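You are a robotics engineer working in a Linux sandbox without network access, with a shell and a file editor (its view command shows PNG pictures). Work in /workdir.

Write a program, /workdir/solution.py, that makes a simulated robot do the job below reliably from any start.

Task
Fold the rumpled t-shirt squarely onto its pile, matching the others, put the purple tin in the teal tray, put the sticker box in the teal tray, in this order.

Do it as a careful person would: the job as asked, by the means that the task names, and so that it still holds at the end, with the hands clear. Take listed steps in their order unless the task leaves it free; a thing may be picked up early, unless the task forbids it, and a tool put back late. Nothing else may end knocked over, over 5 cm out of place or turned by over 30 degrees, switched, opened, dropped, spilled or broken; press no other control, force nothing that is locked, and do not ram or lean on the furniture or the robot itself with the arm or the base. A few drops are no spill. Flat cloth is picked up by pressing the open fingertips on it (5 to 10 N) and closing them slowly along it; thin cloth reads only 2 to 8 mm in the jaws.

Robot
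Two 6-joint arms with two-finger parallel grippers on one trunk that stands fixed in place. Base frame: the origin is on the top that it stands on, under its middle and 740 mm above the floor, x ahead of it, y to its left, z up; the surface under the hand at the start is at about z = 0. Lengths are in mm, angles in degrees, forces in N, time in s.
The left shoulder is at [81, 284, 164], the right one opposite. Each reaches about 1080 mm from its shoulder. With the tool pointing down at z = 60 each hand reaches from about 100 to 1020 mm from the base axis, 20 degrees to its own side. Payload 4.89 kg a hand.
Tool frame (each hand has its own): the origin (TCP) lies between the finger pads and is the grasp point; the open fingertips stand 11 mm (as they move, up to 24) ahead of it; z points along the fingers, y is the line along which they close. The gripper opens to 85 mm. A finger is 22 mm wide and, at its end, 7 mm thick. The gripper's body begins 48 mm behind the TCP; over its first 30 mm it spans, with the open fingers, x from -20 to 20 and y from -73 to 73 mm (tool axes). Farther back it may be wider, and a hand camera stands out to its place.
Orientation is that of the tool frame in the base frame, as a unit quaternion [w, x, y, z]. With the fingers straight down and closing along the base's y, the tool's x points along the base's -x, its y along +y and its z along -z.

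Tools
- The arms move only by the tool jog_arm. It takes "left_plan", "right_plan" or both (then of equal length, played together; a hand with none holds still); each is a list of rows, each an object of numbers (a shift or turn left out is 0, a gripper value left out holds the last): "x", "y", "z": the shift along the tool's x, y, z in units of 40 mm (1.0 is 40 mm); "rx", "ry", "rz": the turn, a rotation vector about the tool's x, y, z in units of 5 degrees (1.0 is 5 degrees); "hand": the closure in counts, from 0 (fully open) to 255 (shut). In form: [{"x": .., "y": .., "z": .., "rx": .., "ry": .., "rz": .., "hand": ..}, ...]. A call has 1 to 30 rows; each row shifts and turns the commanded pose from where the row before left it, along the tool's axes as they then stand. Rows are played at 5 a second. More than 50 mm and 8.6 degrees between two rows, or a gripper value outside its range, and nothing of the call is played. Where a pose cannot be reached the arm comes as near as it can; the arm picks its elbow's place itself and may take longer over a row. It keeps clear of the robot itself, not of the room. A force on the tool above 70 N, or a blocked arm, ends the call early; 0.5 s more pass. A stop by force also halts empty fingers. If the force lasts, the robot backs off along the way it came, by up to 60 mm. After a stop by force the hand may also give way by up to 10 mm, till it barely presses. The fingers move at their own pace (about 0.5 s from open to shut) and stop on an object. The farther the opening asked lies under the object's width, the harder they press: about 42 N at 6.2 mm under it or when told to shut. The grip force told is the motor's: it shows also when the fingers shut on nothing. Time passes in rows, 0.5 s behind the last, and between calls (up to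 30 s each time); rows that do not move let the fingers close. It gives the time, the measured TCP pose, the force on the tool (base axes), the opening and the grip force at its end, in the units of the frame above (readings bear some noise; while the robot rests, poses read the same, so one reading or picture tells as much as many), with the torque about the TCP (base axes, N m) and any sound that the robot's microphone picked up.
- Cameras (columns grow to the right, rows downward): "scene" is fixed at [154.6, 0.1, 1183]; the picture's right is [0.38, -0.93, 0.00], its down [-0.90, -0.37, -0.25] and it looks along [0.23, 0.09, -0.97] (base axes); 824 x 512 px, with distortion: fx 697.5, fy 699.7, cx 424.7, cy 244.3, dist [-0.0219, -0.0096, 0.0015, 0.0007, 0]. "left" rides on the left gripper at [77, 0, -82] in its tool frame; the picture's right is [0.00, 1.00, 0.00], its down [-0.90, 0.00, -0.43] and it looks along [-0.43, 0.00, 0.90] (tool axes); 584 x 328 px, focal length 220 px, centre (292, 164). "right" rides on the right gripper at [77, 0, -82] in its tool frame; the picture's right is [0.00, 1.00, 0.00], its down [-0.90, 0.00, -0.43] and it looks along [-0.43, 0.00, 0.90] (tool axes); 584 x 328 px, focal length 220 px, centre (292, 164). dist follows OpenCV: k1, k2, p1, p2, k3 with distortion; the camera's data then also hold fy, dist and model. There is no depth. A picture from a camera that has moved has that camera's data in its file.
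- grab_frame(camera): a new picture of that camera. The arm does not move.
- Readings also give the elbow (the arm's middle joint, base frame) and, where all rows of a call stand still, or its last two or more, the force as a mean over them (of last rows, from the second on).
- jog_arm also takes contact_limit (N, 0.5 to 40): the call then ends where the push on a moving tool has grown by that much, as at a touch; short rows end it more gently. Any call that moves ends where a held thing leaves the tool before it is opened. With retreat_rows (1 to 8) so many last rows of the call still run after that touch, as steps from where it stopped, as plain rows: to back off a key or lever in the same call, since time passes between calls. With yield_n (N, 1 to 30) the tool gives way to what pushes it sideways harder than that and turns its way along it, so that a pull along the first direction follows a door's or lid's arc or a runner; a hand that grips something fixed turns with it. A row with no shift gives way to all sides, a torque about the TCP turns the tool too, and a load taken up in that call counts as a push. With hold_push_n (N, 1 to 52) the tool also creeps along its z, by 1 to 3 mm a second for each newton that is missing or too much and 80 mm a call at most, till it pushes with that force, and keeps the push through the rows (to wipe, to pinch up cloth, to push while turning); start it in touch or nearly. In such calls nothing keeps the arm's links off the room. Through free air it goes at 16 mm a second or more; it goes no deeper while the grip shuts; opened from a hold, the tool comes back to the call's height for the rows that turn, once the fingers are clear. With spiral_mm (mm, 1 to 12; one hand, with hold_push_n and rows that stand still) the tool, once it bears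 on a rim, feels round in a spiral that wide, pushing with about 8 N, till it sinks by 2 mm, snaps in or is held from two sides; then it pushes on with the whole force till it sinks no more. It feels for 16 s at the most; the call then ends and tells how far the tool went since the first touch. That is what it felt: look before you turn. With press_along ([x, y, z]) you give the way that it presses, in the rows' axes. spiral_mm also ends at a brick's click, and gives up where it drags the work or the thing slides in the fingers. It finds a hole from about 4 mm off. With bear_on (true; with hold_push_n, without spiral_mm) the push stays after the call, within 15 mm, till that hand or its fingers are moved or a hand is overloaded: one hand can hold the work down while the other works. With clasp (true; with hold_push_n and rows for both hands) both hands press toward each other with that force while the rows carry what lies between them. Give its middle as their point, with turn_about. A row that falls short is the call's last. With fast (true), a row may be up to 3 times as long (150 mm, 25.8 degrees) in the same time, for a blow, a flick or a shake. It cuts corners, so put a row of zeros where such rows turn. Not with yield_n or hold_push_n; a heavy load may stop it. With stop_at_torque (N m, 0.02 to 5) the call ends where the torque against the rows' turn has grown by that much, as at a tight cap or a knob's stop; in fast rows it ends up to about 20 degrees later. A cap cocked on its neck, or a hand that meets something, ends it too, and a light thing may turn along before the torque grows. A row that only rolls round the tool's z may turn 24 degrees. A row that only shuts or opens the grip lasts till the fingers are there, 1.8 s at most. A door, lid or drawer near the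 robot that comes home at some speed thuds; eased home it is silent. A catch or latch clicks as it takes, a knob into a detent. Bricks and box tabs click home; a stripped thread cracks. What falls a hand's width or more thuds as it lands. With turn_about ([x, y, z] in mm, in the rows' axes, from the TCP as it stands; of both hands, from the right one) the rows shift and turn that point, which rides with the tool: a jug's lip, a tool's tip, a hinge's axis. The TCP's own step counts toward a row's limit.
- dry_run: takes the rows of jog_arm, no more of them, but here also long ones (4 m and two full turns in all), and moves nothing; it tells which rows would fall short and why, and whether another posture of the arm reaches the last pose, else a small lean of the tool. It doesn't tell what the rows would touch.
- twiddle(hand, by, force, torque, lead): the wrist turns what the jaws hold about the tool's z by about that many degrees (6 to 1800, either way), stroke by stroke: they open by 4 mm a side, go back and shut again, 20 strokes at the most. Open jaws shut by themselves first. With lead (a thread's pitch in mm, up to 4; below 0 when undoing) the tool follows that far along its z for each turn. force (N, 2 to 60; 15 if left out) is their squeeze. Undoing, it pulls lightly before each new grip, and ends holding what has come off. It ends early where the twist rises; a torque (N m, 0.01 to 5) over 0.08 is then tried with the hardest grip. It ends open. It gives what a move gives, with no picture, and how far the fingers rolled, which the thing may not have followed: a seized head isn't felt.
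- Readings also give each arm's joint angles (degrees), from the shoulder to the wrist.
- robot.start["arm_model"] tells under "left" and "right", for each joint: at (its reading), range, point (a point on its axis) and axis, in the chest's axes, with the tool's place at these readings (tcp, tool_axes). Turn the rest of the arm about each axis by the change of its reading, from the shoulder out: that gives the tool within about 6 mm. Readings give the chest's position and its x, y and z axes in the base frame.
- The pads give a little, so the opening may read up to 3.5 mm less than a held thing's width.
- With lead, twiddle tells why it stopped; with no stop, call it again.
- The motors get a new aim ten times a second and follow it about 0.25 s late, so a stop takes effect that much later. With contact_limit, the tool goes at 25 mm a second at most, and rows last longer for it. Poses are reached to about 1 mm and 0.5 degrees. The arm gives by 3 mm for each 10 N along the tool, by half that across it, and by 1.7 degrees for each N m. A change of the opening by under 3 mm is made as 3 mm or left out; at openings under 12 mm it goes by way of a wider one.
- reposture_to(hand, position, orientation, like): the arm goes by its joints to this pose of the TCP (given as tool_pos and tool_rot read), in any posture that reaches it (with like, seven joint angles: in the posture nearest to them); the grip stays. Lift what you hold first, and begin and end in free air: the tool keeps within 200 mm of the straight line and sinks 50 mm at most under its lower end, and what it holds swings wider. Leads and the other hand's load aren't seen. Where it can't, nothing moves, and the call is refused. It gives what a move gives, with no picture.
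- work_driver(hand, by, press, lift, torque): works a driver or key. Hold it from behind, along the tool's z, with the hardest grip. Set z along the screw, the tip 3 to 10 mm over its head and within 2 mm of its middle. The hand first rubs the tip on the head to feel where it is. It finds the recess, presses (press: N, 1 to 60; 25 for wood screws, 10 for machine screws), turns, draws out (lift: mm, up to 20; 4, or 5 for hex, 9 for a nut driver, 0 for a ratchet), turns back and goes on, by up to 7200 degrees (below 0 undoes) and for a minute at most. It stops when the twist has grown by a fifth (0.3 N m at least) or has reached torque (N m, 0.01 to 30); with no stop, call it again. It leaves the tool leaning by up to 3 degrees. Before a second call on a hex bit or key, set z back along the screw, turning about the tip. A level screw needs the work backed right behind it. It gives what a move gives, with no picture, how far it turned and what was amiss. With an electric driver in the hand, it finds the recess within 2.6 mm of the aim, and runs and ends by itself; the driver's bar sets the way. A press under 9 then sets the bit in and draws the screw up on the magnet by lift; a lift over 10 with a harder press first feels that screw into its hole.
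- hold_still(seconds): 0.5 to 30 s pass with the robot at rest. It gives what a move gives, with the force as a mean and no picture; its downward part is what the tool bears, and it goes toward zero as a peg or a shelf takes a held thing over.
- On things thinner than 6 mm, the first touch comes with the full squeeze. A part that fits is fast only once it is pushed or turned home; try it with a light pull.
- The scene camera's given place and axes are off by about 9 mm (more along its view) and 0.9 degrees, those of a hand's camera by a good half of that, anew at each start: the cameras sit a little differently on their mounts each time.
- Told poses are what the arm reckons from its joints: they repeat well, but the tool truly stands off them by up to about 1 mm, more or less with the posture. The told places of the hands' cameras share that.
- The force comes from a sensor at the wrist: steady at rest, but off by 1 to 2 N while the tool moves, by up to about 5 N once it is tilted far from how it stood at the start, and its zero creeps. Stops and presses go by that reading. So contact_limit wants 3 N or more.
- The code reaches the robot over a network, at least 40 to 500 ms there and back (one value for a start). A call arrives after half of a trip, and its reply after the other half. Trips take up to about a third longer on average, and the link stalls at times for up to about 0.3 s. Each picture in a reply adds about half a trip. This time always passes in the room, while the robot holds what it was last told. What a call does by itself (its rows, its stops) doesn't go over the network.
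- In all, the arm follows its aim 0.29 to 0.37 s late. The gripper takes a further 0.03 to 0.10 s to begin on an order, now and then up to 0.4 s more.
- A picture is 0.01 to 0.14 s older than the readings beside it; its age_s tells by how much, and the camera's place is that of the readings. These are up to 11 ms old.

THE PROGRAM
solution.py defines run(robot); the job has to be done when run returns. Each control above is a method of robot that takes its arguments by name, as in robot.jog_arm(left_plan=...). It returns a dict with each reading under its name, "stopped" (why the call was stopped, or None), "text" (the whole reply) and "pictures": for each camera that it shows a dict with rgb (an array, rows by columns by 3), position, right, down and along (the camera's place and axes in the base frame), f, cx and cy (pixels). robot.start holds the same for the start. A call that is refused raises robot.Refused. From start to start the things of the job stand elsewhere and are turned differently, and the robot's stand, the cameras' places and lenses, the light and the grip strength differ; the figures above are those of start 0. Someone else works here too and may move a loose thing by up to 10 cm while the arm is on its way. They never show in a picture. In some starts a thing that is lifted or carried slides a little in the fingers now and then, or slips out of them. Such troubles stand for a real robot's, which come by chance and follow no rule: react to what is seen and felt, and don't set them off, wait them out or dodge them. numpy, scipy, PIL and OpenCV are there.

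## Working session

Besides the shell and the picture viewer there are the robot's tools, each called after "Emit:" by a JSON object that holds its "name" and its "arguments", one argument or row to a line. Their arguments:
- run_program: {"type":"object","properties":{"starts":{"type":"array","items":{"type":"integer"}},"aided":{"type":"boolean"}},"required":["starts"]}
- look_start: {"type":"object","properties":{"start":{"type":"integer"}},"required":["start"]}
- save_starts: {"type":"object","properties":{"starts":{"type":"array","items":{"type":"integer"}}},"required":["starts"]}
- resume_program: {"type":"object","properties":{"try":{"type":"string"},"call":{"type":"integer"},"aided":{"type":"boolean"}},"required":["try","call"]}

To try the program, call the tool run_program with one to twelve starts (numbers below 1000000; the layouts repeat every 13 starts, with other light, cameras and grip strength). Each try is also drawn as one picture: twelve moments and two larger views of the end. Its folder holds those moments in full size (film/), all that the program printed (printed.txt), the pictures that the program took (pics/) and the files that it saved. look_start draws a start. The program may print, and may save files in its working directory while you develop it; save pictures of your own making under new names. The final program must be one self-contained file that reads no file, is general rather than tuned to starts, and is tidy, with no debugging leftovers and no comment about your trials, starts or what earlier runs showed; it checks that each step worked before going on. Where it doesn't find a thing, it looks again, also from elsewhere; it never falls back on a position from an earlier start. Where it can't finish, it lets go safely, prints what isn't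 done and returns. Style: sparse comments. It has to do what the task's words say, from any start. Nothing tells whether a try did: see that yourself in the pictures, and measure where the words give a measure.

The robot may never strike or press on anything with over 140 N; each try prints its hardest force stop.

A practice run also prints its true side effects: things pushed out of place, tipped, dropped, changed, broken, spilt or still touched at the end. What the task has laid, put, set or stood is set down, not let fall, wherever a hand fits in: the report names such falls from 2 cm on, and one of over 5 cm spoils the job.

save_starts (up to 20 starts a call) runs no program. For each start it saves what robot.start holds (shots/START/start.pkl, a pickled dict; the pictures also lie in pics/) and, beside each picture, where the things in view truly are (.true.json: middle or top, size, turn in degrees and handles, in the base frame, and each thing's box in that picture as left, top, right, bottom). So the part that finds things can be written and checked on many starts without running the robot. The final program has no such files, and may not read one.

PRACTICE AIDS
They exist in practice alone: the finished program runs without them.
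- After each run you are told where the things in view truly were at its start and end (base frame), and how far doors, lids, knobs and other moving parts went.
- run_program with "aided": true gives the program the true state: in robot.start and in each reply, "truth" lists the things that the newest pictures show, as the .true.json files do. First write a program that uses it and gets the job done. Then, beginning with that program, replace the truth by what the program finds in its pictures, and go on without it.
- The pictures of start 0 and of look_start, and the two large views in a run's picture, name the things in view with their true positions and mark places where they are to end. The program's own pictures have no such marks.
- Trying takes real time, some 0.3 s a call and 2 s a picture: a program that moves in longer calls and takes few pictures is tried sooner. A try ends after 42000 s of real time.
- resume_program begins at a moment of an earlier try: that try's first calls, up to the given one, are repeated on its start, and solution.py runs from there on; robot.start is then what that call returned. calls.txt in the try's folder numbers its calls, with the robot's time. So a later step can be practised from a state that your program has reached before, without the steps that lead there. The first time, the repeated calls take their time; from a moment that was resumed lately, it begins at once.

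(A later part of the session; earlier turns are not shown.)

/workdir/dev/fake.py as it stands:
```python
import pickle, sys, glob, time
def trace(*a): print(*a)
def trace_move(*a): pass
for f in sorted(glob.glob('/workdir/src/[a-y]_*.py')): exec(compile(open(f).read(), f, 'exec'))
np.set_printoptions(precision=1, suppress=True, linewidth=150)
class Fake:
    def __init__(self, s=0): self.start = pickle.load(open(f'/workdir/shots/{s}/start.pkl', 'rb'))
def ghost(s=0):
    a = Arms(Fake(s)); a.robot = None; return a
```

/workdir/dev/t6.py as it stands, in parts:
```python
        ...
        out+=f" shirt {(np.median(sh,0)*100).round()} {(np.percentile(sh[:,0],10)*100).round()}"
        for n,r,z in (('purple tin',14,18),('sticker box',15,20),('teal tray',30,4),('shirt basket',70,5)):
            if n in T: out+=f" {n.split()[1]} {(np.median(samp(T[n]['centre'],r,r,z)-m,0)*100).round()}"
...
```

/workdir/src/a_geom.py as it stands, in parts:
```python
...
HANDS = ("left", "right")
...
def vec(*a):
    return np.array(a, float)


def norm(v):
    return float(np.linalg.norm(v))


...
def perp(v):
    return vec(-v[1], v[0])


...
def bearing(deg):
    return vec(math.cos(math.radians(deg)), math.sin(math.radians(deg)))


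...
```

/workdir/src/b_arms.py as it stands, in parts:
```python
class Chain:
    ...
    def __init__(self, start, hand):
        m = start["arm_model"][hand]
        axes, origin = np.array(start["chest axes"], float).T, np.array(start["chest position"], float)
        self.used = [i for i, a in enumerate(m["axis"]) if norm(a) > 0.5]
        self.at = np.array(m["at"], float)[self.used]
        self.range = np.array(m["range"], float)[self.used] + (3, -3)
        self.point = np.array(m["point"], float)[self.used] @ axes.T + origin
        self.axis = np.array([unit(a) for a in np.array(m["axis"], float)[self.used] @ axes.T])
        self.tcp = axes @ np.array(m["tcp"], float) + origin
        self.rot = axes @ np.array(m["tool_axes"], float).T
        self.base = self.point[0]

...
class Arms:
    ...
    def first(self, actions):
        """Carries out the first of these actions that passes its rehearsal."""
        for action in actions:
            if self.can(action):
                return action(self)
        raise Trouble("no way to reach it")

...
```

```bash
cd /workdir; cat > src/d_see.py <<'E'
# Top views share one grid: rows run towards the robot, columns to its right.
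CORNER, CELL, SHAPE = vec(900, 900), 2.0, (480, 900)
GRID = CORNER - CELL * np.moveaxis(np.indices(SHAPE), 0, -1)

# Colours as log(red / green) and log(green / blue), less those of the table.
TINTS = {"table": (0, 0), "cloth": (0.32, 0.04), "grey": (-0.27, -0.45),
         "purple tin": (0, -0.78), "sticker box": (-0.48, -0.78), "teal tray": (-1.0, -0.48)}


def disc(mm):
    return cv2.getStructuringElement(cv2.MORPH_ELLIPSE, (2 * round(mm / CELL) + 1,) * 2)


def grown(mask, mm):
    return (cv2.dilate if mm > 0 else cv2.erode)(mask.astype(np.uint8), disc(abs(mm))) > 0


def opened(mask, mm):
    return grown(grown(mask, -mm), mm)


def closed(mask, mm):
    return grown(grown(mask, mm), -mm)


def blobs(mask, least=0):
    """The connected parts of a mask with at least this area in square mm, the largest first."""
    _, labels, stats, _ = cv2.connectedComponentsWithStats(mask.astype(np.uint8))
    area = stats[1:, cv2.CC_STAT_AREA] * CELL ** 2
    return [labels == i + 1 for i in np.argsort(-area)[:12] if area[i] >= least]


def filled(points):
    hull = cv2.convexHull(np.round((CORNER - points) / CELL)[:, ::-1].astype(np.int32))
    return cv2.fillConvexPoly(np.zeros(SHAPE, np.uint8), hull, 1) > 0


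def sample(image, xy, order=0):
    return ndi.map_coordinates(image, ((CORNER - xy) / CELL).T, order=order, mode="nearest")


class Rect:
    def __init__(self, centre, axis, length, width, top=0.0):
        self.centre, self.axis, self.length, self.width, self.top = centre, axis, length, width, top

    @classmethod
    def around(cls, mask):
        centre, (w, h), angle = cv2.minAreaRect(GRID[mask].astype(np.float32))
        return cls(vec(*centre), bearing(angle + 90 * (h > w)), max(w, h) + CELL, min(w, h) + CELL)

    def local(self, xy):
        return (xy - self.centre) @ np.stack([self.axis, perp(self.axis)], 1)

    def at(self, along, across):
        return self.centre + along * self.axis + across * perp(self.axis)

    def mask(self, margin=0.0):
        return (np.abs(self.local(GRID)) < vec(self.length, self.width) / 2 + margin).all(-1)


class View:
    """A hand camera's picture; mount is the correction of the camera's turn and place."""

    def __init__(self, picture, hand, mount=np.zeros(6)):
        self.picture, self.hand, self.mount = picture, hand, mount
        self.logs = np.log(cv2.GaussianBlur(picture["rgb"].astype(np.float32), (0, 0), 0.7) + 4)
        self.tint = -np.diff(self.logs, axis=2)
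        wood = self.tint[(np.abs(self.tint - (0.33, 0.44)) < (0.13, 0.2)).all(2) & (self.logs[..., 1] > 3.8)]
        self.tint -= np.median(wood, 0) if len(wood) > 500 else vec(0.33, 0.44)
        self.free = self.past_fingers()

    def frame(self, mount=None):
        mount = self.mount if mount is None else mount
        axes = np.array([self.picture[k] for k in ("right", "down", "along")], float).T
        return vec(*self.picture["position"]) + axes @ mount[3:], axes @ Rot.from_rotvec(np.radians(mount[:3])).as_matrix()

    def pixels(self, points, mount=None):
        origin, axes = self.frame(mount)
        p, d = self.picture, (points - origin) @ axes
        x, y = np.moveaxis(d[..., :2] / np.maximum(d[..., 2:], 1e-3), -1, 0)
        if p.get("dist") is not None:
            k1, k2, p1, p2, k3 = p["dist"]
            r2 = np.minimum(x * x + y * y, 2.5)
            k = 1 + r2 * (k1 + r2 * (k2 + r2 * k3))
            x, y = x * k + 2 * p1 * x * y + p2 * (r2 + 2 * x * x), y * k + p1 * (r2 + 2 * y * y) + 2 * p2 * x * y
        return np.stack([p["cx"] + p["f"] * x, p["cy"] + p.get("fy", p["f"]) * y], -1)

    def past_fingers(self):
        """The pixels that the hand's own open fingers leave free."""
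        p, free = self.picture, np.ones(self.logs.shape[:2], np.uint8)
        for side in (1, -1):
            outline = vec((0.43, 0.15), (0.62, 0.17), (0.9, 0.42), (2, 0.8), (2, 1), (0, 1), (0, 0.66), (0.4, 0.6)) * (side, 1)
            cv2.fillPoly(free, [np.round(outline * p["f"] + (p["cx"], p["cy"])).astype(np.int32)], 0)
        return free

    def top(self, z=0.0):
        return Top(self, z)


class Top:
    """A view redrawn from straight above, as if all lay at height z."""

    def __init__(self, view, z):
        uv = view.pixels(np.dstack([GRID, np.full(SHAPE, z)])).astype(np.float32)
        self.seen = cv2.remap(view.free, uv, None, cv2.INTER_NEAREST) > 0
        self.tint = cv2.remap(view.tint, uv, None, cv2.INTER_LINEAR)
        self.light = cv2.remap(view.logs[..., 1], uv, None, cv2.INTER_LINEAR)
        nearest = np.argmin([((self.tint - t) ** 2).sum(2) for t in np.float32(list(TINTS.values()))], 0)
        self.has = {name: (nearest == i) & self.seen for i, name in enumerate(TINTS)}


def calibrate(views, table):
    """Finds how the cameras sit on their mounts from the table's grain in overlapping views."""
    grain, good = [], []
    for view in views:
        top = view.top()
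        bare = grown(top.has["table"] & table & (np.linalg.norm(GRID - view.frame()[0][:2], axis=2) < 520), -5).astype(np.float32)
        blur = [cv2.GaussianBlur(top.light * bare, (0, 0), s) / (cv2.GaussianBlur(bare, (0, 0), s) + 1e-3) for s in (1, 5)]
        grain.append(np.clip(blur[0] - blur[1], -0.06, 0.06) * bare)
        good.append(cv2.blur(bare, (41, 41)) > 0.85)
    pairs, steps = [], np.moveaxis(np.mgrid[-10:11, -10:11], 0, -1)
    for i, j in itertools.combinations(range(len(views)), 2):
        found = []
        for r, c in np.argwhere((good[i] & good[j])[30:-30:25, 30:-30:25]) * 25 + 30:
            score = cv2.matchTemplate(grain[j][r - 30:r + 31, c - 30:c + 31], grain[i][r - 20:r + 21, c - 20:c + 21], cv2.TM_CCOEFF_NORMED)
            if score.max() > 0.6:
                weight = np.exp((score - score.max()) * 25)[..., None]
                shift = (steps * weight).sum((0, 1)) / weight.sum()
                spread = np.einsum("abi,abj->ij", (steps - shift) * weight, steps - shift) / weight.sum() * CELL ** 2
                value, axes = np.linalg.eigh(spread)
                found.append((GRID[r, c], GRID[r, c] - shift * CELL, (axes / (0.5 + value / 4)).T))
        if found:
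            pairs.append((i, j, *map(np.array, zip(*found))))

    def moved(view, xy, mounts):
        (p, R), (q, S) = view.frame(), view.frame(mounts[HANDS.index(view.hand)])
        rays = (np.c_[xy, np.zeros(len(xy))] - p) @ R @ S.T
        return q[:2] - rays[:, :2] * q[2] / rays[:, 2:]

    def misfit(x):
        mounts = x.reshape(2, 6)
        apart = [np.einsum("nij,nj->ni", w, moved(views[i], p, mounts) - moved(views[j], q, mounts)).ravel() for i, j, p, q, w in pairs]
        return np.concatenate([*apart, (mounts / (0.3, 0.3, 0.3, 3, 3, 3)).ravel()])

    return dict(zip(HANDS, least_squares(misfit, np.zeros(12), loss="soft_l1", x_scale="jac").x.reshape(2, 6)))


E
cat > dev/load.py <<'E'
exec(open('/workdir/dev/fake.py').read())
from PIL import Image, ImageDraw
S011=(26,27,28,29,31,32,33,34,35,36,37,38)
def things(r): return r['truth']['things'] if isinstance(r['truth'],dict) else r['truth']
def load(s):
    V=pickle.load(open(f'/workdir/runs/011_start{s}/views.pkl','rb')); T={}
    for v in V:
        for t in things(v):
            if 'centre' in t and not (t['name'].startswith('folded') and t['centre'][2]<30): T[t['name']]=t
    return [View(p,h) for v in V[1:] for h,p in v['pictures'].items()],T
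def rgb(view,z=0):
    uv=view.pixels(np.dstack([GRID,np.full(SHAPE,z)])).astype(np.float32)
    return cv2.remap(view.picture['rgb'],uv,None,cv2.INTER_CUBIC)
E
cat > dev/t7.py <<'E'
exec(open('/workdir/dev/load.py').read())
for s in map(int,sys.argv[1:]):
    V,T=load(s)
    hy=T['orange t-shirt']['centre'][1]
    table=(GRID[...,0]<735)&(GRID[...,0]>60)&(GRID[...,1]<hy+550)&(GRID[...,1]>hy-520)
    def errs():
        o=[]
        for v in V:
            b=blobs(opened(v.top(14).has['purple tin']&table,4),600)
            if b and norm(v.frame()[0][:2]-T['purple tin']['centre'][:2])<560: o.append(v.hand[0]+str((GRID[ndi.binary_fill_holes(b[0])].mean(0)-T['purple tin']['centre'][:2]).round().astype(int)))
        return ' '.join(o)
    print(s,'before',errs())
    t=time.time()
    for it in range(2):
        m=calibrate(V[:8],table)
        for v in V: v.mount=m[v.hand]
    print('   after ',errs(), m['left'],m['right'],round(time.time()-t,1))
if len(sys.argv)==2:
    v=V[7]; im=v.picture['rgb'].copy(); im[v.free==0]//=2; im[v.free==0,1]+=80; Image.fromarray(im).save('/workdir/pics/v.png')
E
python3 dev/t7.py 26 27 28 29 31 32 > /tmp/o1 & python3 dev/t7.py 33 34 35 36 37 > /tmp/o2; wait; cat /tmp/o1 /tmp/o2; python3 dev/t7.py 38
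```

```text
26 before r[0 5] l[7 6] r[-2 -6] l[-5  1] r[-7  0] r[-9  1] l[-12  -1] r[-10  -3]
   after  r[-1 -2] l[2 1] r[-1 -2] l[ 0 -2] r[-1 -2] r[-1 -3] l[-7 -3] r[ 0 -4] [-0.2 -0.3  0.  -0.4  3.6  5.6] [-0.2 -0.2  0.6 -1.1  5.2 -1.8] 6.1
27 before r[0 1] l[ 0 13] r[-8 -1] l[0 0] r[-6  4] r[-9  2] l[-6 -1] r[-7  1]
   after  r[-3 -1] l[1 3] r[-3  0] l[-2 -2] r[-3 -1] r[-3 -3] l[-4 -4] r[-2 -1] [-0.6 -0.   0.4  1.9 -3.5 -6.1] [-0.  -0.1  0.2 -4.2  4.4 -8. ] 5.5
28 before r[ 1 -2] l[-10  10] r[-1  2] l[-5 -3] r[1 1] l[-6 -6] r[1 0] l[-21  -7] r[-4 -8]
   after  r[0 0] l[ 0 -1] r[0 1] l[ 0 -1] r[0 0] l[ 0 -2] r[ 0 -1] l[-12  -4] r[-4 -9] [ 0.3  0.5  0.1  3.9  9.6 -8.3] [-0.   0.2  0.2 -3.4 -1.3 -1.4] 5.2
29 before r[-1  1] l[0 6] r[ 0 -6] l[ 2 10] r[-4 -2] r[-5 -3] l[-13   6] r[-5 -8]
   after  r[ 0 -2] l[2 3] r[ 0 -2] l[1 1] r[ 0 -1] r[ 0 -2] l[-12   0] r[-1 -6] [ 0.1 -0.1 -0.1  1.3 -0.7 -9.8] [-0.2 -0.1 -0.3  2.3  2.4 -0.5] 5.5
31 before r[-6 -1] l[10 23] r[ 5 -4] l[-1  6] r[-2 -8] r[ -5 -11] l[-21   6] r[ -3 -12]
   after  r[ 1 -2] l[9 7] r[ 1 -1] l[2 0] r[ 1 -1] r[ 1 -1] l[-15   0] r[ 0 -1] [-0.5  0.   0.5 -0.9  2.1 -6.5] [-0.4  0.7 -0.4  0.5  0.2 -4.9] 5.7
32 before r[-2 -5] r[ 4 -3] r[ 4 -4] r[ 4 -4]
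   after  r[ 0 -2] r[0 0] r[ 0 -1] r[ 1 -2] [-0.4 -0.5 -0.1  1.2 -3.6  2.5] [ 0.3 -0.   0.   2.6  0.1 -0.4] 4.0
33 before r[-2 19] r[-17   0] r[-22   0] r[-18  -2]
   after  r[2 0] r[2 0] r[2 1] r[1 0] [ -0.4  -0.1   0.3   2.6  -4.4 -13.8] [-1.4  0.3 -0.3 -0.3  4.1  2.3] 5.5
34 before r[-7 -3] l[  7 -13] r[10  0] l[-1  1] r[  2 -10] r[  2 -12] l[-2  3] r[  0 -12]
   after  r[ 2 -2] l[ 1 -4] r[ 1 -1] l[ 2 -2] r[ 1 -1] r[1 0] l[-3  1] r[0 0] [ 0.4 -0.4 -0.4 -2.2  2.7  7.4] [ 0.2  0.8 -0.1  2.2  1.7 -3.8] 6.1
35 before r[-4 -2] l[ 3 -2] r[3 1] l[ 4 -2] r[ 1 -4] l[ 3 -1] r[ 2 -5] l[3 5] r[ 0 -7]
   after  r[0 0] l[ 1 -3] r[0 0] l[ 2 -3] r[ 0 -1] l[ 2 -5] r[ 1 -1] l[1 3] r[ 1 -1] [-0.4 -0.5  0.3  4.2 -4.6  0.2] [ 0.5  0.3  0.2  0.3  4.  -3.3] 5.2
36 before r[-6  1] l[3 1] r[5 1] l[  0 -10] r[ 0 -5] r[ 0 -5] l[-6 -8] r[ -3 -11]
   after  r[0 1] l[2 1] r[0 0] l[ 1 -2] r[0 0] r[ 0 -1] l[-6 -4] r[-1 -6] [-0.6  0.3  0.2 -3.5 -4.4  8. ] [ 0.2  0.2  0.5  2.4  1.6 -1.7] 6.0
37 before r[-6  5] l[ 3 -6] r[ 6 -5] l[13 -3] r[-5 -6] l[15 -4] r[-5 -8] l[7 0] r[ -6 -12]
   after  r[-1  0] l[2 7] r[-1  0] l[0 1] r[0 0] l[0 0] r[-1 -2] l[-7  3] r[-3 -6] [ 0.4 -0.1  0.3  1.8 -6.2 -0.9] [-0.5  0.3  0.   3.6 -1.6  5.7] 5.2
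38 before r[ 1 12] l[0 7] r[ 1 -9] l[-12  -2] r[-11   0] r[-12   0] l[-12  -3] r[-12  -6]
   after  r[1 1] l[3 5] r[1 2] l[1 2] r[1 2] r[0 2] l[-3  2] r[-2 -4] [-0.4  0.1 -0.8 -0.9  0.9  9.6] [-0.4  0.1 -0.5  1.2  6.4  3.8] 4.6
```

View /workdir/pics/v.png

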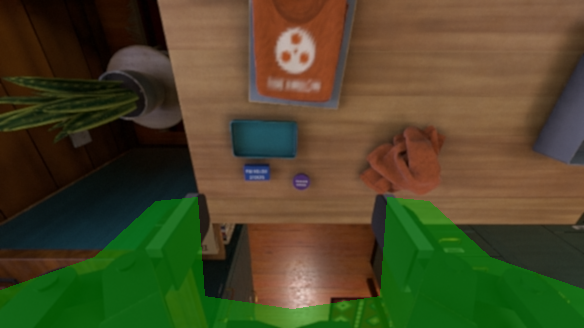

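```bash
cd /workdir; sed -i 's/outline = vec((0.43, 0.15), (0.62, 0.17), (0.9, 0.42), (2, 0.8), (2, 1), (0, 1), (0, 0.66), (0.4, 0.6))/outline = vec((0.36, 0.12), (0.62, 0.14), (0.9, 0.4), (2, 0.8), (2, 1), (0, 1), (0, 0.6), (0.34, 0.57))/' src/d_see.py; cat > dev/t8.py <<'E'
exec(open('/workdir/dev/load.py').read())
W=Image.new('RGB',(1800,1280))
for n,s in enumerate(S011):
    V,T=load(s)
    tops=[v.top() for v in V[:8]]
    seen=sum(t.seen.astype(int) for t in tops)
    f=lambda k: sum(t.has[k].astype(int) for t in tops)/np.maximum(seen,1)
    im=np.dstack([f('cloth'),f('table'),f('grey')])
    W.paste(Image.fromarray((im*255).astype(np.uint8)).resize((600,320)),((n%3)*600,(n//3)*320))
W.save('/workdir/pics/v.png')
E
python3 dev/t8.py
```

```text
(no output)
```

View /workdir/pics/v.png

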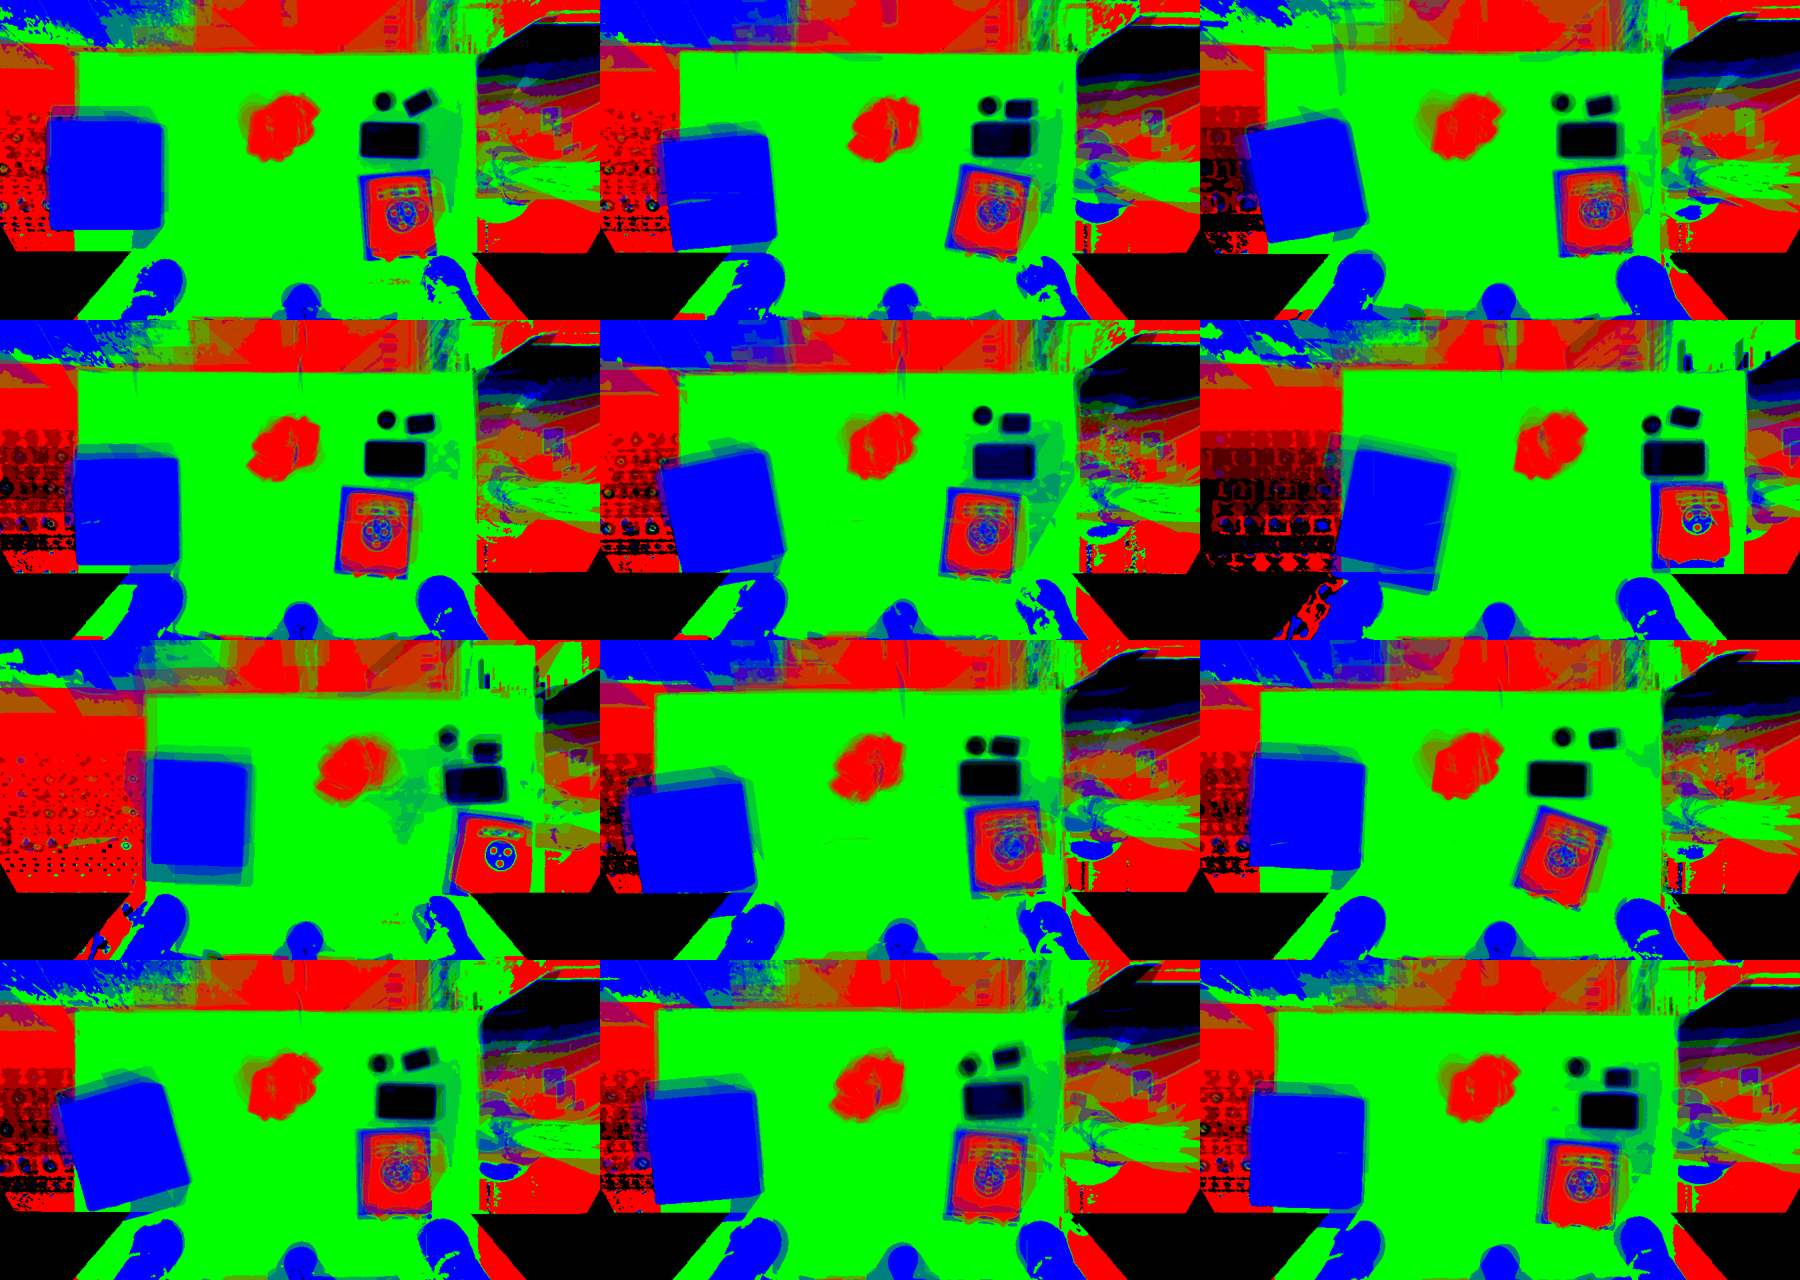

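```bash
cd /workdir; ls; ls src dev runs; cat src/a_geom.py src/b_arms.py
```

```text
__pycache__
dev
pics
runs
shots
solution.py
src
start0
dev:
dbg.py
e1.py
e10.py
e11.py
e2.py
e3.py
e4.py
e5.py
e6.py
e7.py
e8.py
e9.py
exp.py
fake.py
kin.py
load.py
mk.sh
motion.py
see.py
sheet.py
t1.py
t2.py
t3.py
t4.py
t5.py
t6.py
t7.py
t8.py

runs:
002_start7
003_start0
004_start0
004_start1
005_start0
006_start0
006_start1
006_start10
006_start12
006_start14
006_start3
006_start4
006_start5
007_start10
008_start10
009_start10
010_start10
011_start26
011_start27
011_start28
011_start29
011_start31
011_start32
011_start33
011_start34
011_start35
011_start36
011_start37
011_start38
012_start10
013_start10

src:
a_geom.py
b_arms.py
c_cloth.py
d_see.py
"""Folds the rumpled t-shirt onto its pile, then puts the tin and the sticker box in the tray."""
import copy
import itertools
import math

import cv2
import numpy as np
from scipy import ndimage as ndi
from scipy.optimize import least_squares
from scipy.spatial.transform import Rotation as Rot

HANDS = ("left", "right")
OTHER = {"left": "right", "right": "left"}
SIDE = {"left": 1, "right": -1}
TIP = 24.0  # shut fingertips, ahead of the TCP


class Trouble(Exception):
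    """A step could not be made or did not work."""


def vec(*a):
    return np.array(a, float)


def norm(v):
    return float(np.linalg.norm(v))


def unit(v):
    return np.asarray(v, float) / max(norm(v), 1e-9)


def perp(v):
    return vec(-v[1], v[0])


def heading(v):
    return math.degrees(math.atan2(v[1], v[0]))


def bearing(deg):
    return vec(math.cos(math.radians(deg)), math.sin(math.radians(deg)))


def wrap(deg, period=360):
    return (deg + period / 2) % period - period / 2


def turn(axis, deg):
    return Rot.from_rotvec(unit(axis) * math.radians(deg)).as_matrix()


def down(yaw=0.0, lean=0.0, towards=(1, 0)):
    """Fingers down, turned by yaw about the vertical, their tips leaning towards a direction."""
    return turn((towards[1], -towards[0], 0), lean) @ turn((0, 0, 1), yaw) @ np.diag([-1.0, 1.0, -1.0])


def angle_between(R, S):
    return math.degrees(math.acos(np.clip((np.trace(R.T @ S) - 1) / 2, -1, 1)))


class Chain:
    """One arm's kinematics and bulk, from the model that the robot tells."""

    def __init__(self, start, hand):
        m = start["arm_model"][hand]
        axes, origin = np.array(start["chest axes"], float).T, np.array(start["chest position"], float)
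        self.used = [i for i, a in enumerate(m["axis"]) if norm(a) > 0.5]
        self.at = np.array(m["at"], float)[self.used]
        self.range = np.array(m["range"], float)[self.used] + (3, -3)
        self.point = np.array(m["point"], float)[self.used] @ axes.T + origin
        self.axis = np.array([unit(a) for a in np.array(m["axis"], float)[self.used] @ axes.T])
        self.tcp = axes @ np.array(m["tcp"], float) + origin
        self.rot = axes @ np.array(m["tool_axes"], float).T
        self.base = self.point[0]

    def forward(self, q):
        R, t, points, axes = np.eye(3), np.zeros(3), [], []
        turns = Rot.from_rotvec(self.axis * np.radians(q - self.at)[:, None]).as_matrix()
        for p, a, S in zip(self.point, self.axis, turns):
            points.append(R @ p + t)
            axes.append(R @ a)
            R, t = R @ S, t + R @ (p - S @ p)
        return R @ self.tcp + t, R @ self.rot, np.array(points), np.array(axes)

    def solve(self, p, R, q):
        for _ in range(20):
            tcp, S, points, axes = self.forward(q)
            e = np.concatenate([p - tcp, 300 * Rot.from_matrix(R @ S.T).as_rotvec()])
            if norm(e) < 1:
                return q
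            J = np.concatenate([np.cross(axes, tcp - points), 300 * axes], 1).T
            dq = np.degrees(J.T @ np.linalg.solve(J @ J.T + 100 * np.eye(6), e))
            q = np.clip(q + dq * min(1, 20 / np.abs(dq).max()), *self.range.T)
        return None

    def spheres(self, q, gap):
        """Centres and radii of spheres that cover the arm, from the shoulder to the hand."""
        tcp, R, P, _ = self.forward(q)
        x, y, z = R.T
        inward, wrist, half = unit(P[1] - P[0]), tcp - 242 * z, 28 + 0.4 * gap
        links = [(P[0], P[1] + 15 * inward, 66, 3), (P[1], P[2] + 131 * inward, 56, 8), (P[2] + 146 * inward, P[2], 60, 3),
                 (P[2], P[3], 48, 9), (P[3], P[4] + 10 * inward, 46, 4), (P[4], wrist, 46, 3), (wrist - 10 * z, tcp - 110 * z, 44, 5),
                 (tcp + 45 * x - 95 * z, tcp + 80 * x - 90 * z, 28, 2), (tcp - 65 * z - half * y, tcp - 65 * z + half * y, 22, 4),
                 (tcp - gap / 2 * y, tcp + gap / 2 * y, 14, 3)]
        return (np.concatenate([np.linspace(a, b, n) for a, b, _, n in links]),
                np.concatenate([np.full(n, r) for _, _, r, n in links]))

    def stretch(self, p, R):
        """The distance from the shoulder to the first wrist joint at this pose."""
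        wrist = p - 242 * R[:, 2] - self.base
        out = math.sqrt(max(norm(wrist[:2]) ** 2 - 133 ** 2, 0))
        ahead = bearing(heading(wrist) + np.sign(self.base[1]) * math.degrees(math.atan2(133, out)))
        along, up = unit((R[:2, 2] @ ahead, R[2, 2]))
        return math.hypot(out + 100 * up, wrist[2] - 100 * along)

    def reach_lean(self, p):
        """The outward lean of the fingers that keeps the elbow bent at this place."""
        out = p[:2] - self.base[:2]
        lean = np.radians(np.arange(0, 90.0, 0.25))
        r = np.sqrt(np.maximum((norm(out) - 242 * np.sin(lean)) ** 2 - 133 ** 2, 0)) - 100 * np.cos(lean)
        fits = np.hypot(r, p[2] + 242 * np.cos(lean) - 100 * np.sin(lean) - self.base[2]) < 775
        return turn((out[1], -out[0], 0), math.degrees(lean[np.argmax(fits)]) if fits.any() else 90)


class Arms:
    """Moves the hands along checked paths. A copy without a robot rehearses the same moves."""

    def __init__(self, robot):
        self.robot = robot
        self.chain = {h: Chain(robot.start, h) for h in HANDS}
        self.height = lambda xy: np.zeros(len(xy))
        self.aim, self.joints, self.opening = {}, {}, {}
        self.note(robot.start, HANDS)

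    def note(self, reply, sync=()):
        self.last = reply
        for h in HANDS:
            w, x, y, z = reply[h + "_tool_rot"]
            if h in sync:
                self.aim[h] = vec(*reply[h + "_tool_pos"]), Rot.from_quat([x, y, z, w]).as_matrix()
            self.joints[h] = vec(*reply[h + "_joint angles"])[self.chain[h].used]
            self.opening[h] = reply[h + "_finger_gap"]

    def pos(self, h):
        return self.aim[h][0].copy()

    def force(self, h):
        return vec(*self.last[h + "_contact_force"]) if self.robot else np.zeros(3)

    def holds(self, h):
        return not self.robot or self.opening[h] > 0.4

    def can(self, action):
        ghost = copy.copy(self)
        ghost.robot, ghost.aim, ghost.joints, ghost.opening = None, dict(self.aim), dict(self.joints), dict(self.opening)
        try:
            action(ghost)
        except Trouble as why:
            trace("cannot", why)
            return False
        return True

    def first(self, actions):
        """Carries out the first of these actions that passes its rehearsal."""
        for action in actions:
            if self.can(action):
                return action(self)
        raise Trouble("no way to reach it")

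    def clearance(self, bulk):
        (c, r), (d, s) = bulk["left"], bulk["right"]
        room = {"the other arm": (np.linalg.norm(c[:, None] - d, axis=2) - r[:, None] - s).min() - 30}
        for h, (c, r) in bulk.items():
            room[h + " arm's own links"] = (np.linalg.norm(c[:14, None] - c[23:], axis=2) - r[:14, None] - r[23:]).min() - 5
            room["the base, " + h] = (np.linalg.norm(c[23:] - self.chain[h].base * (1, 1, 0.3), axis=1) - r[23:]).min() - 85
            room["the mast, " + h] = (np.hypot(c[:, 0], c[:, 1]) - r).min() - 50
            rim = c[:-3, None, :2] + 0.7 * r[:-3, None, None] * vec((0, 0), (1, 0), (-1, 0), (0, 1), (0, -1))
            top = self.height(rim.reshape(-1, 2)).reshape(-1, 5).max(1)
            room["things on the table, " + h] = (c[:-3, 2] - r[:-3] - top).min() - 4
        return room

    def check(self, paths):
        joints, opening = dict(self.joints), dict(self.opening)
        bulk = {h: self.chain[h].spheres(joints[h], opening[h]) for h in HANDS}
        before = self.clearance(bulk)
        for row in zip(*paths.values()):
            for h, (p, R, gap) in zip(paths, row):
                q = self.chain[h].solve(p, R, joints[h])
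                if q is None or np.abs(q - joints[h]).max() > 35:
                    raise Trouble(f"the {h} hand cannot reach {np.round(p)}")
                joints[h], opening[h] = q, opening[h] if gap is None else gap
                bulk[h] = self.chain[h].spheres(q, opening[h])
            for what, room in self.clearance(bulk).items():
                if room < min(0, before[what] - 3):
                    raise Trouble(f"too near {what} at {np.round(row[0][0])}")
        return joints, opening

    def rows(self, h, poses):
        p, R = self.aim[h]
        out = []
        for q, S, gap in poses:
            values = *(R.T @ (q - p) / 40), *np.degrees(Rot.from_matrix(R.T @ S).as_rotvec()) / 5
            out.append(dict(zip(("x", "y", "z", "rx", "ry", "rz"), map(float, values))))
            if gap is not None:
                out[-1]["hand"] = float(np.clip(255 * (1 - gap / 85), 0, 255))
            p, R = q, S
        return out

    def play(self, paths, **options):
        """Returns False where a contact limit ended the move."""
        joints, opening = self.check(paths)
        if not self.robot:
            self.joints, self.opening = joints, opening
            self.aim.update({h: path[-1][:2] for h, path in paths.items()})
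            return True
        for i in range(0, len(next(iter(paths.values()))), 30):
            part = {h: path[i:i + 30] for h, path in paths.items()}
            try:
                reply = self.robot.jog_arm(**{h + "_plan": self.rows(h, p) for h, p in part.items()}, **options)
            except self.robot.Refused as why:
                raise Trouble(f"move refused: {why}")
            self.aim.update({h: p[-1][:2] for h, p in part.items()})
            pushed = part if "hold_push_n" in options else ()
            astray = [h for h in part if h not in pushed and norm(self.aim[h][0] - reply[h + "_tool_pos"]) > 15]
            self.note(reply, HANDS if reply["stopped"] else astray or pushed)
            trace_move(self, part, options)
            if reply["stopped"] and "contact_limit" in options:
                return False
            if reply["stopped"] or astray:
                raise Trouble(reply["stopped"] or "a hand fell short")
        return True

    def path(self, legs, step, spin, ease, reach):
        """A leg is {hand: (position, rotation, gap)}; what is None or left out stays."""
        hands = [h for h in HANDS if any(h in leg for leg in legs)]
        lean = {h: self.chain[h].reach_lean if reach else lambda p: np.eye(3) for h in hands}
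        now = {h: (self.aim[h][0], lean[h](self.aim[h][0]).T @ self.aim[h][1]) for h in hands}
        paths = {h: [] for h in hands}
        for leg in legs:
            goal = {}
            for h in hands:
                (p, R), (q, S, gap) = now[h], (tuple(leg.get(h, ())) + (None,) * 3)[:3]
                q, S = p if q is None else vec(*q), R if S is None else S
                goal[h] = q, S, self.swing(h, p, R, q, S), gap

            def at(h, s):
                (p, R), (q, _, (roll, tilt), gap) = now[h], goal[h]
                place = p + (q - p) * s
                return place, lean[h](place) @ Rot.from_rotvec(tilt * s).as_matrix() @ R @ turn((0, 0, 1), roll * s), gap

            grid = np.linspace(0, 1, 17)
            cost = np.zeros(len(grid) - 1)
            for h in hands:
                fine = [at(h, s) for s in grid]
                cost = np.maximum(cost, [max(norm(b[0] - a[0]) / step, angle_between(a[1], b[1]) / spin) for a, b in zip(fine, fine[1:])])
            total = np.concatenate([[0], np.cumsum(cost + 1e-6)])
            n = max(1, math.ceil(total[-1] - 1e-3))
            pace = np.concatenate([[0.33, 0.67], np.ones(max(n - 2, 0)), [0.67, 0.33]]) if ease else np.ones(n)
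            for s in np.interp(np.cumsum(pace) / pace.sum() * total[-1], total, grid):
                for h in hands:
                    paths[h].append(at(h, s))
            now = {h: goal[h][:2] for h in hands}
        return paths

    def swing(self, h, p, R, q, S):
        """Splits a turn into a tilt and a roll that stays within the last joint's range."""
        axis = np.cross(R[:, 2], S[:, 2])
        tilt = unit(axis) * math.atan2(norm(axis), R[:, 2] @ S[:, 2])
        rest = (Rot.from_rotvec(tilt).as_matrix() @ R).T @ S
        roll = heading(rest[:, 0])
        if abs(roll) > 60:
            out = [heading(v[:2] - self.chain[h].base[:2]) + SIDE[h] * 15 for v in (p, q)]
            yaw = [wrap(heading(vec(M[1, 1] - M[0, 0], -M[1, 0] - M[0, 1])) - o) + o for M, o in zip((R, S), out)]
            roll += 360 * round((yaw[0] - yaw[1] - roll) / 360)
        return roll, tilt

    def move(self, *legs, step=45.0, spin=7.5, ease=False, reach=True, **options):
        return self.play(self.path(legs, step, spin, ease, reach), **options)
```

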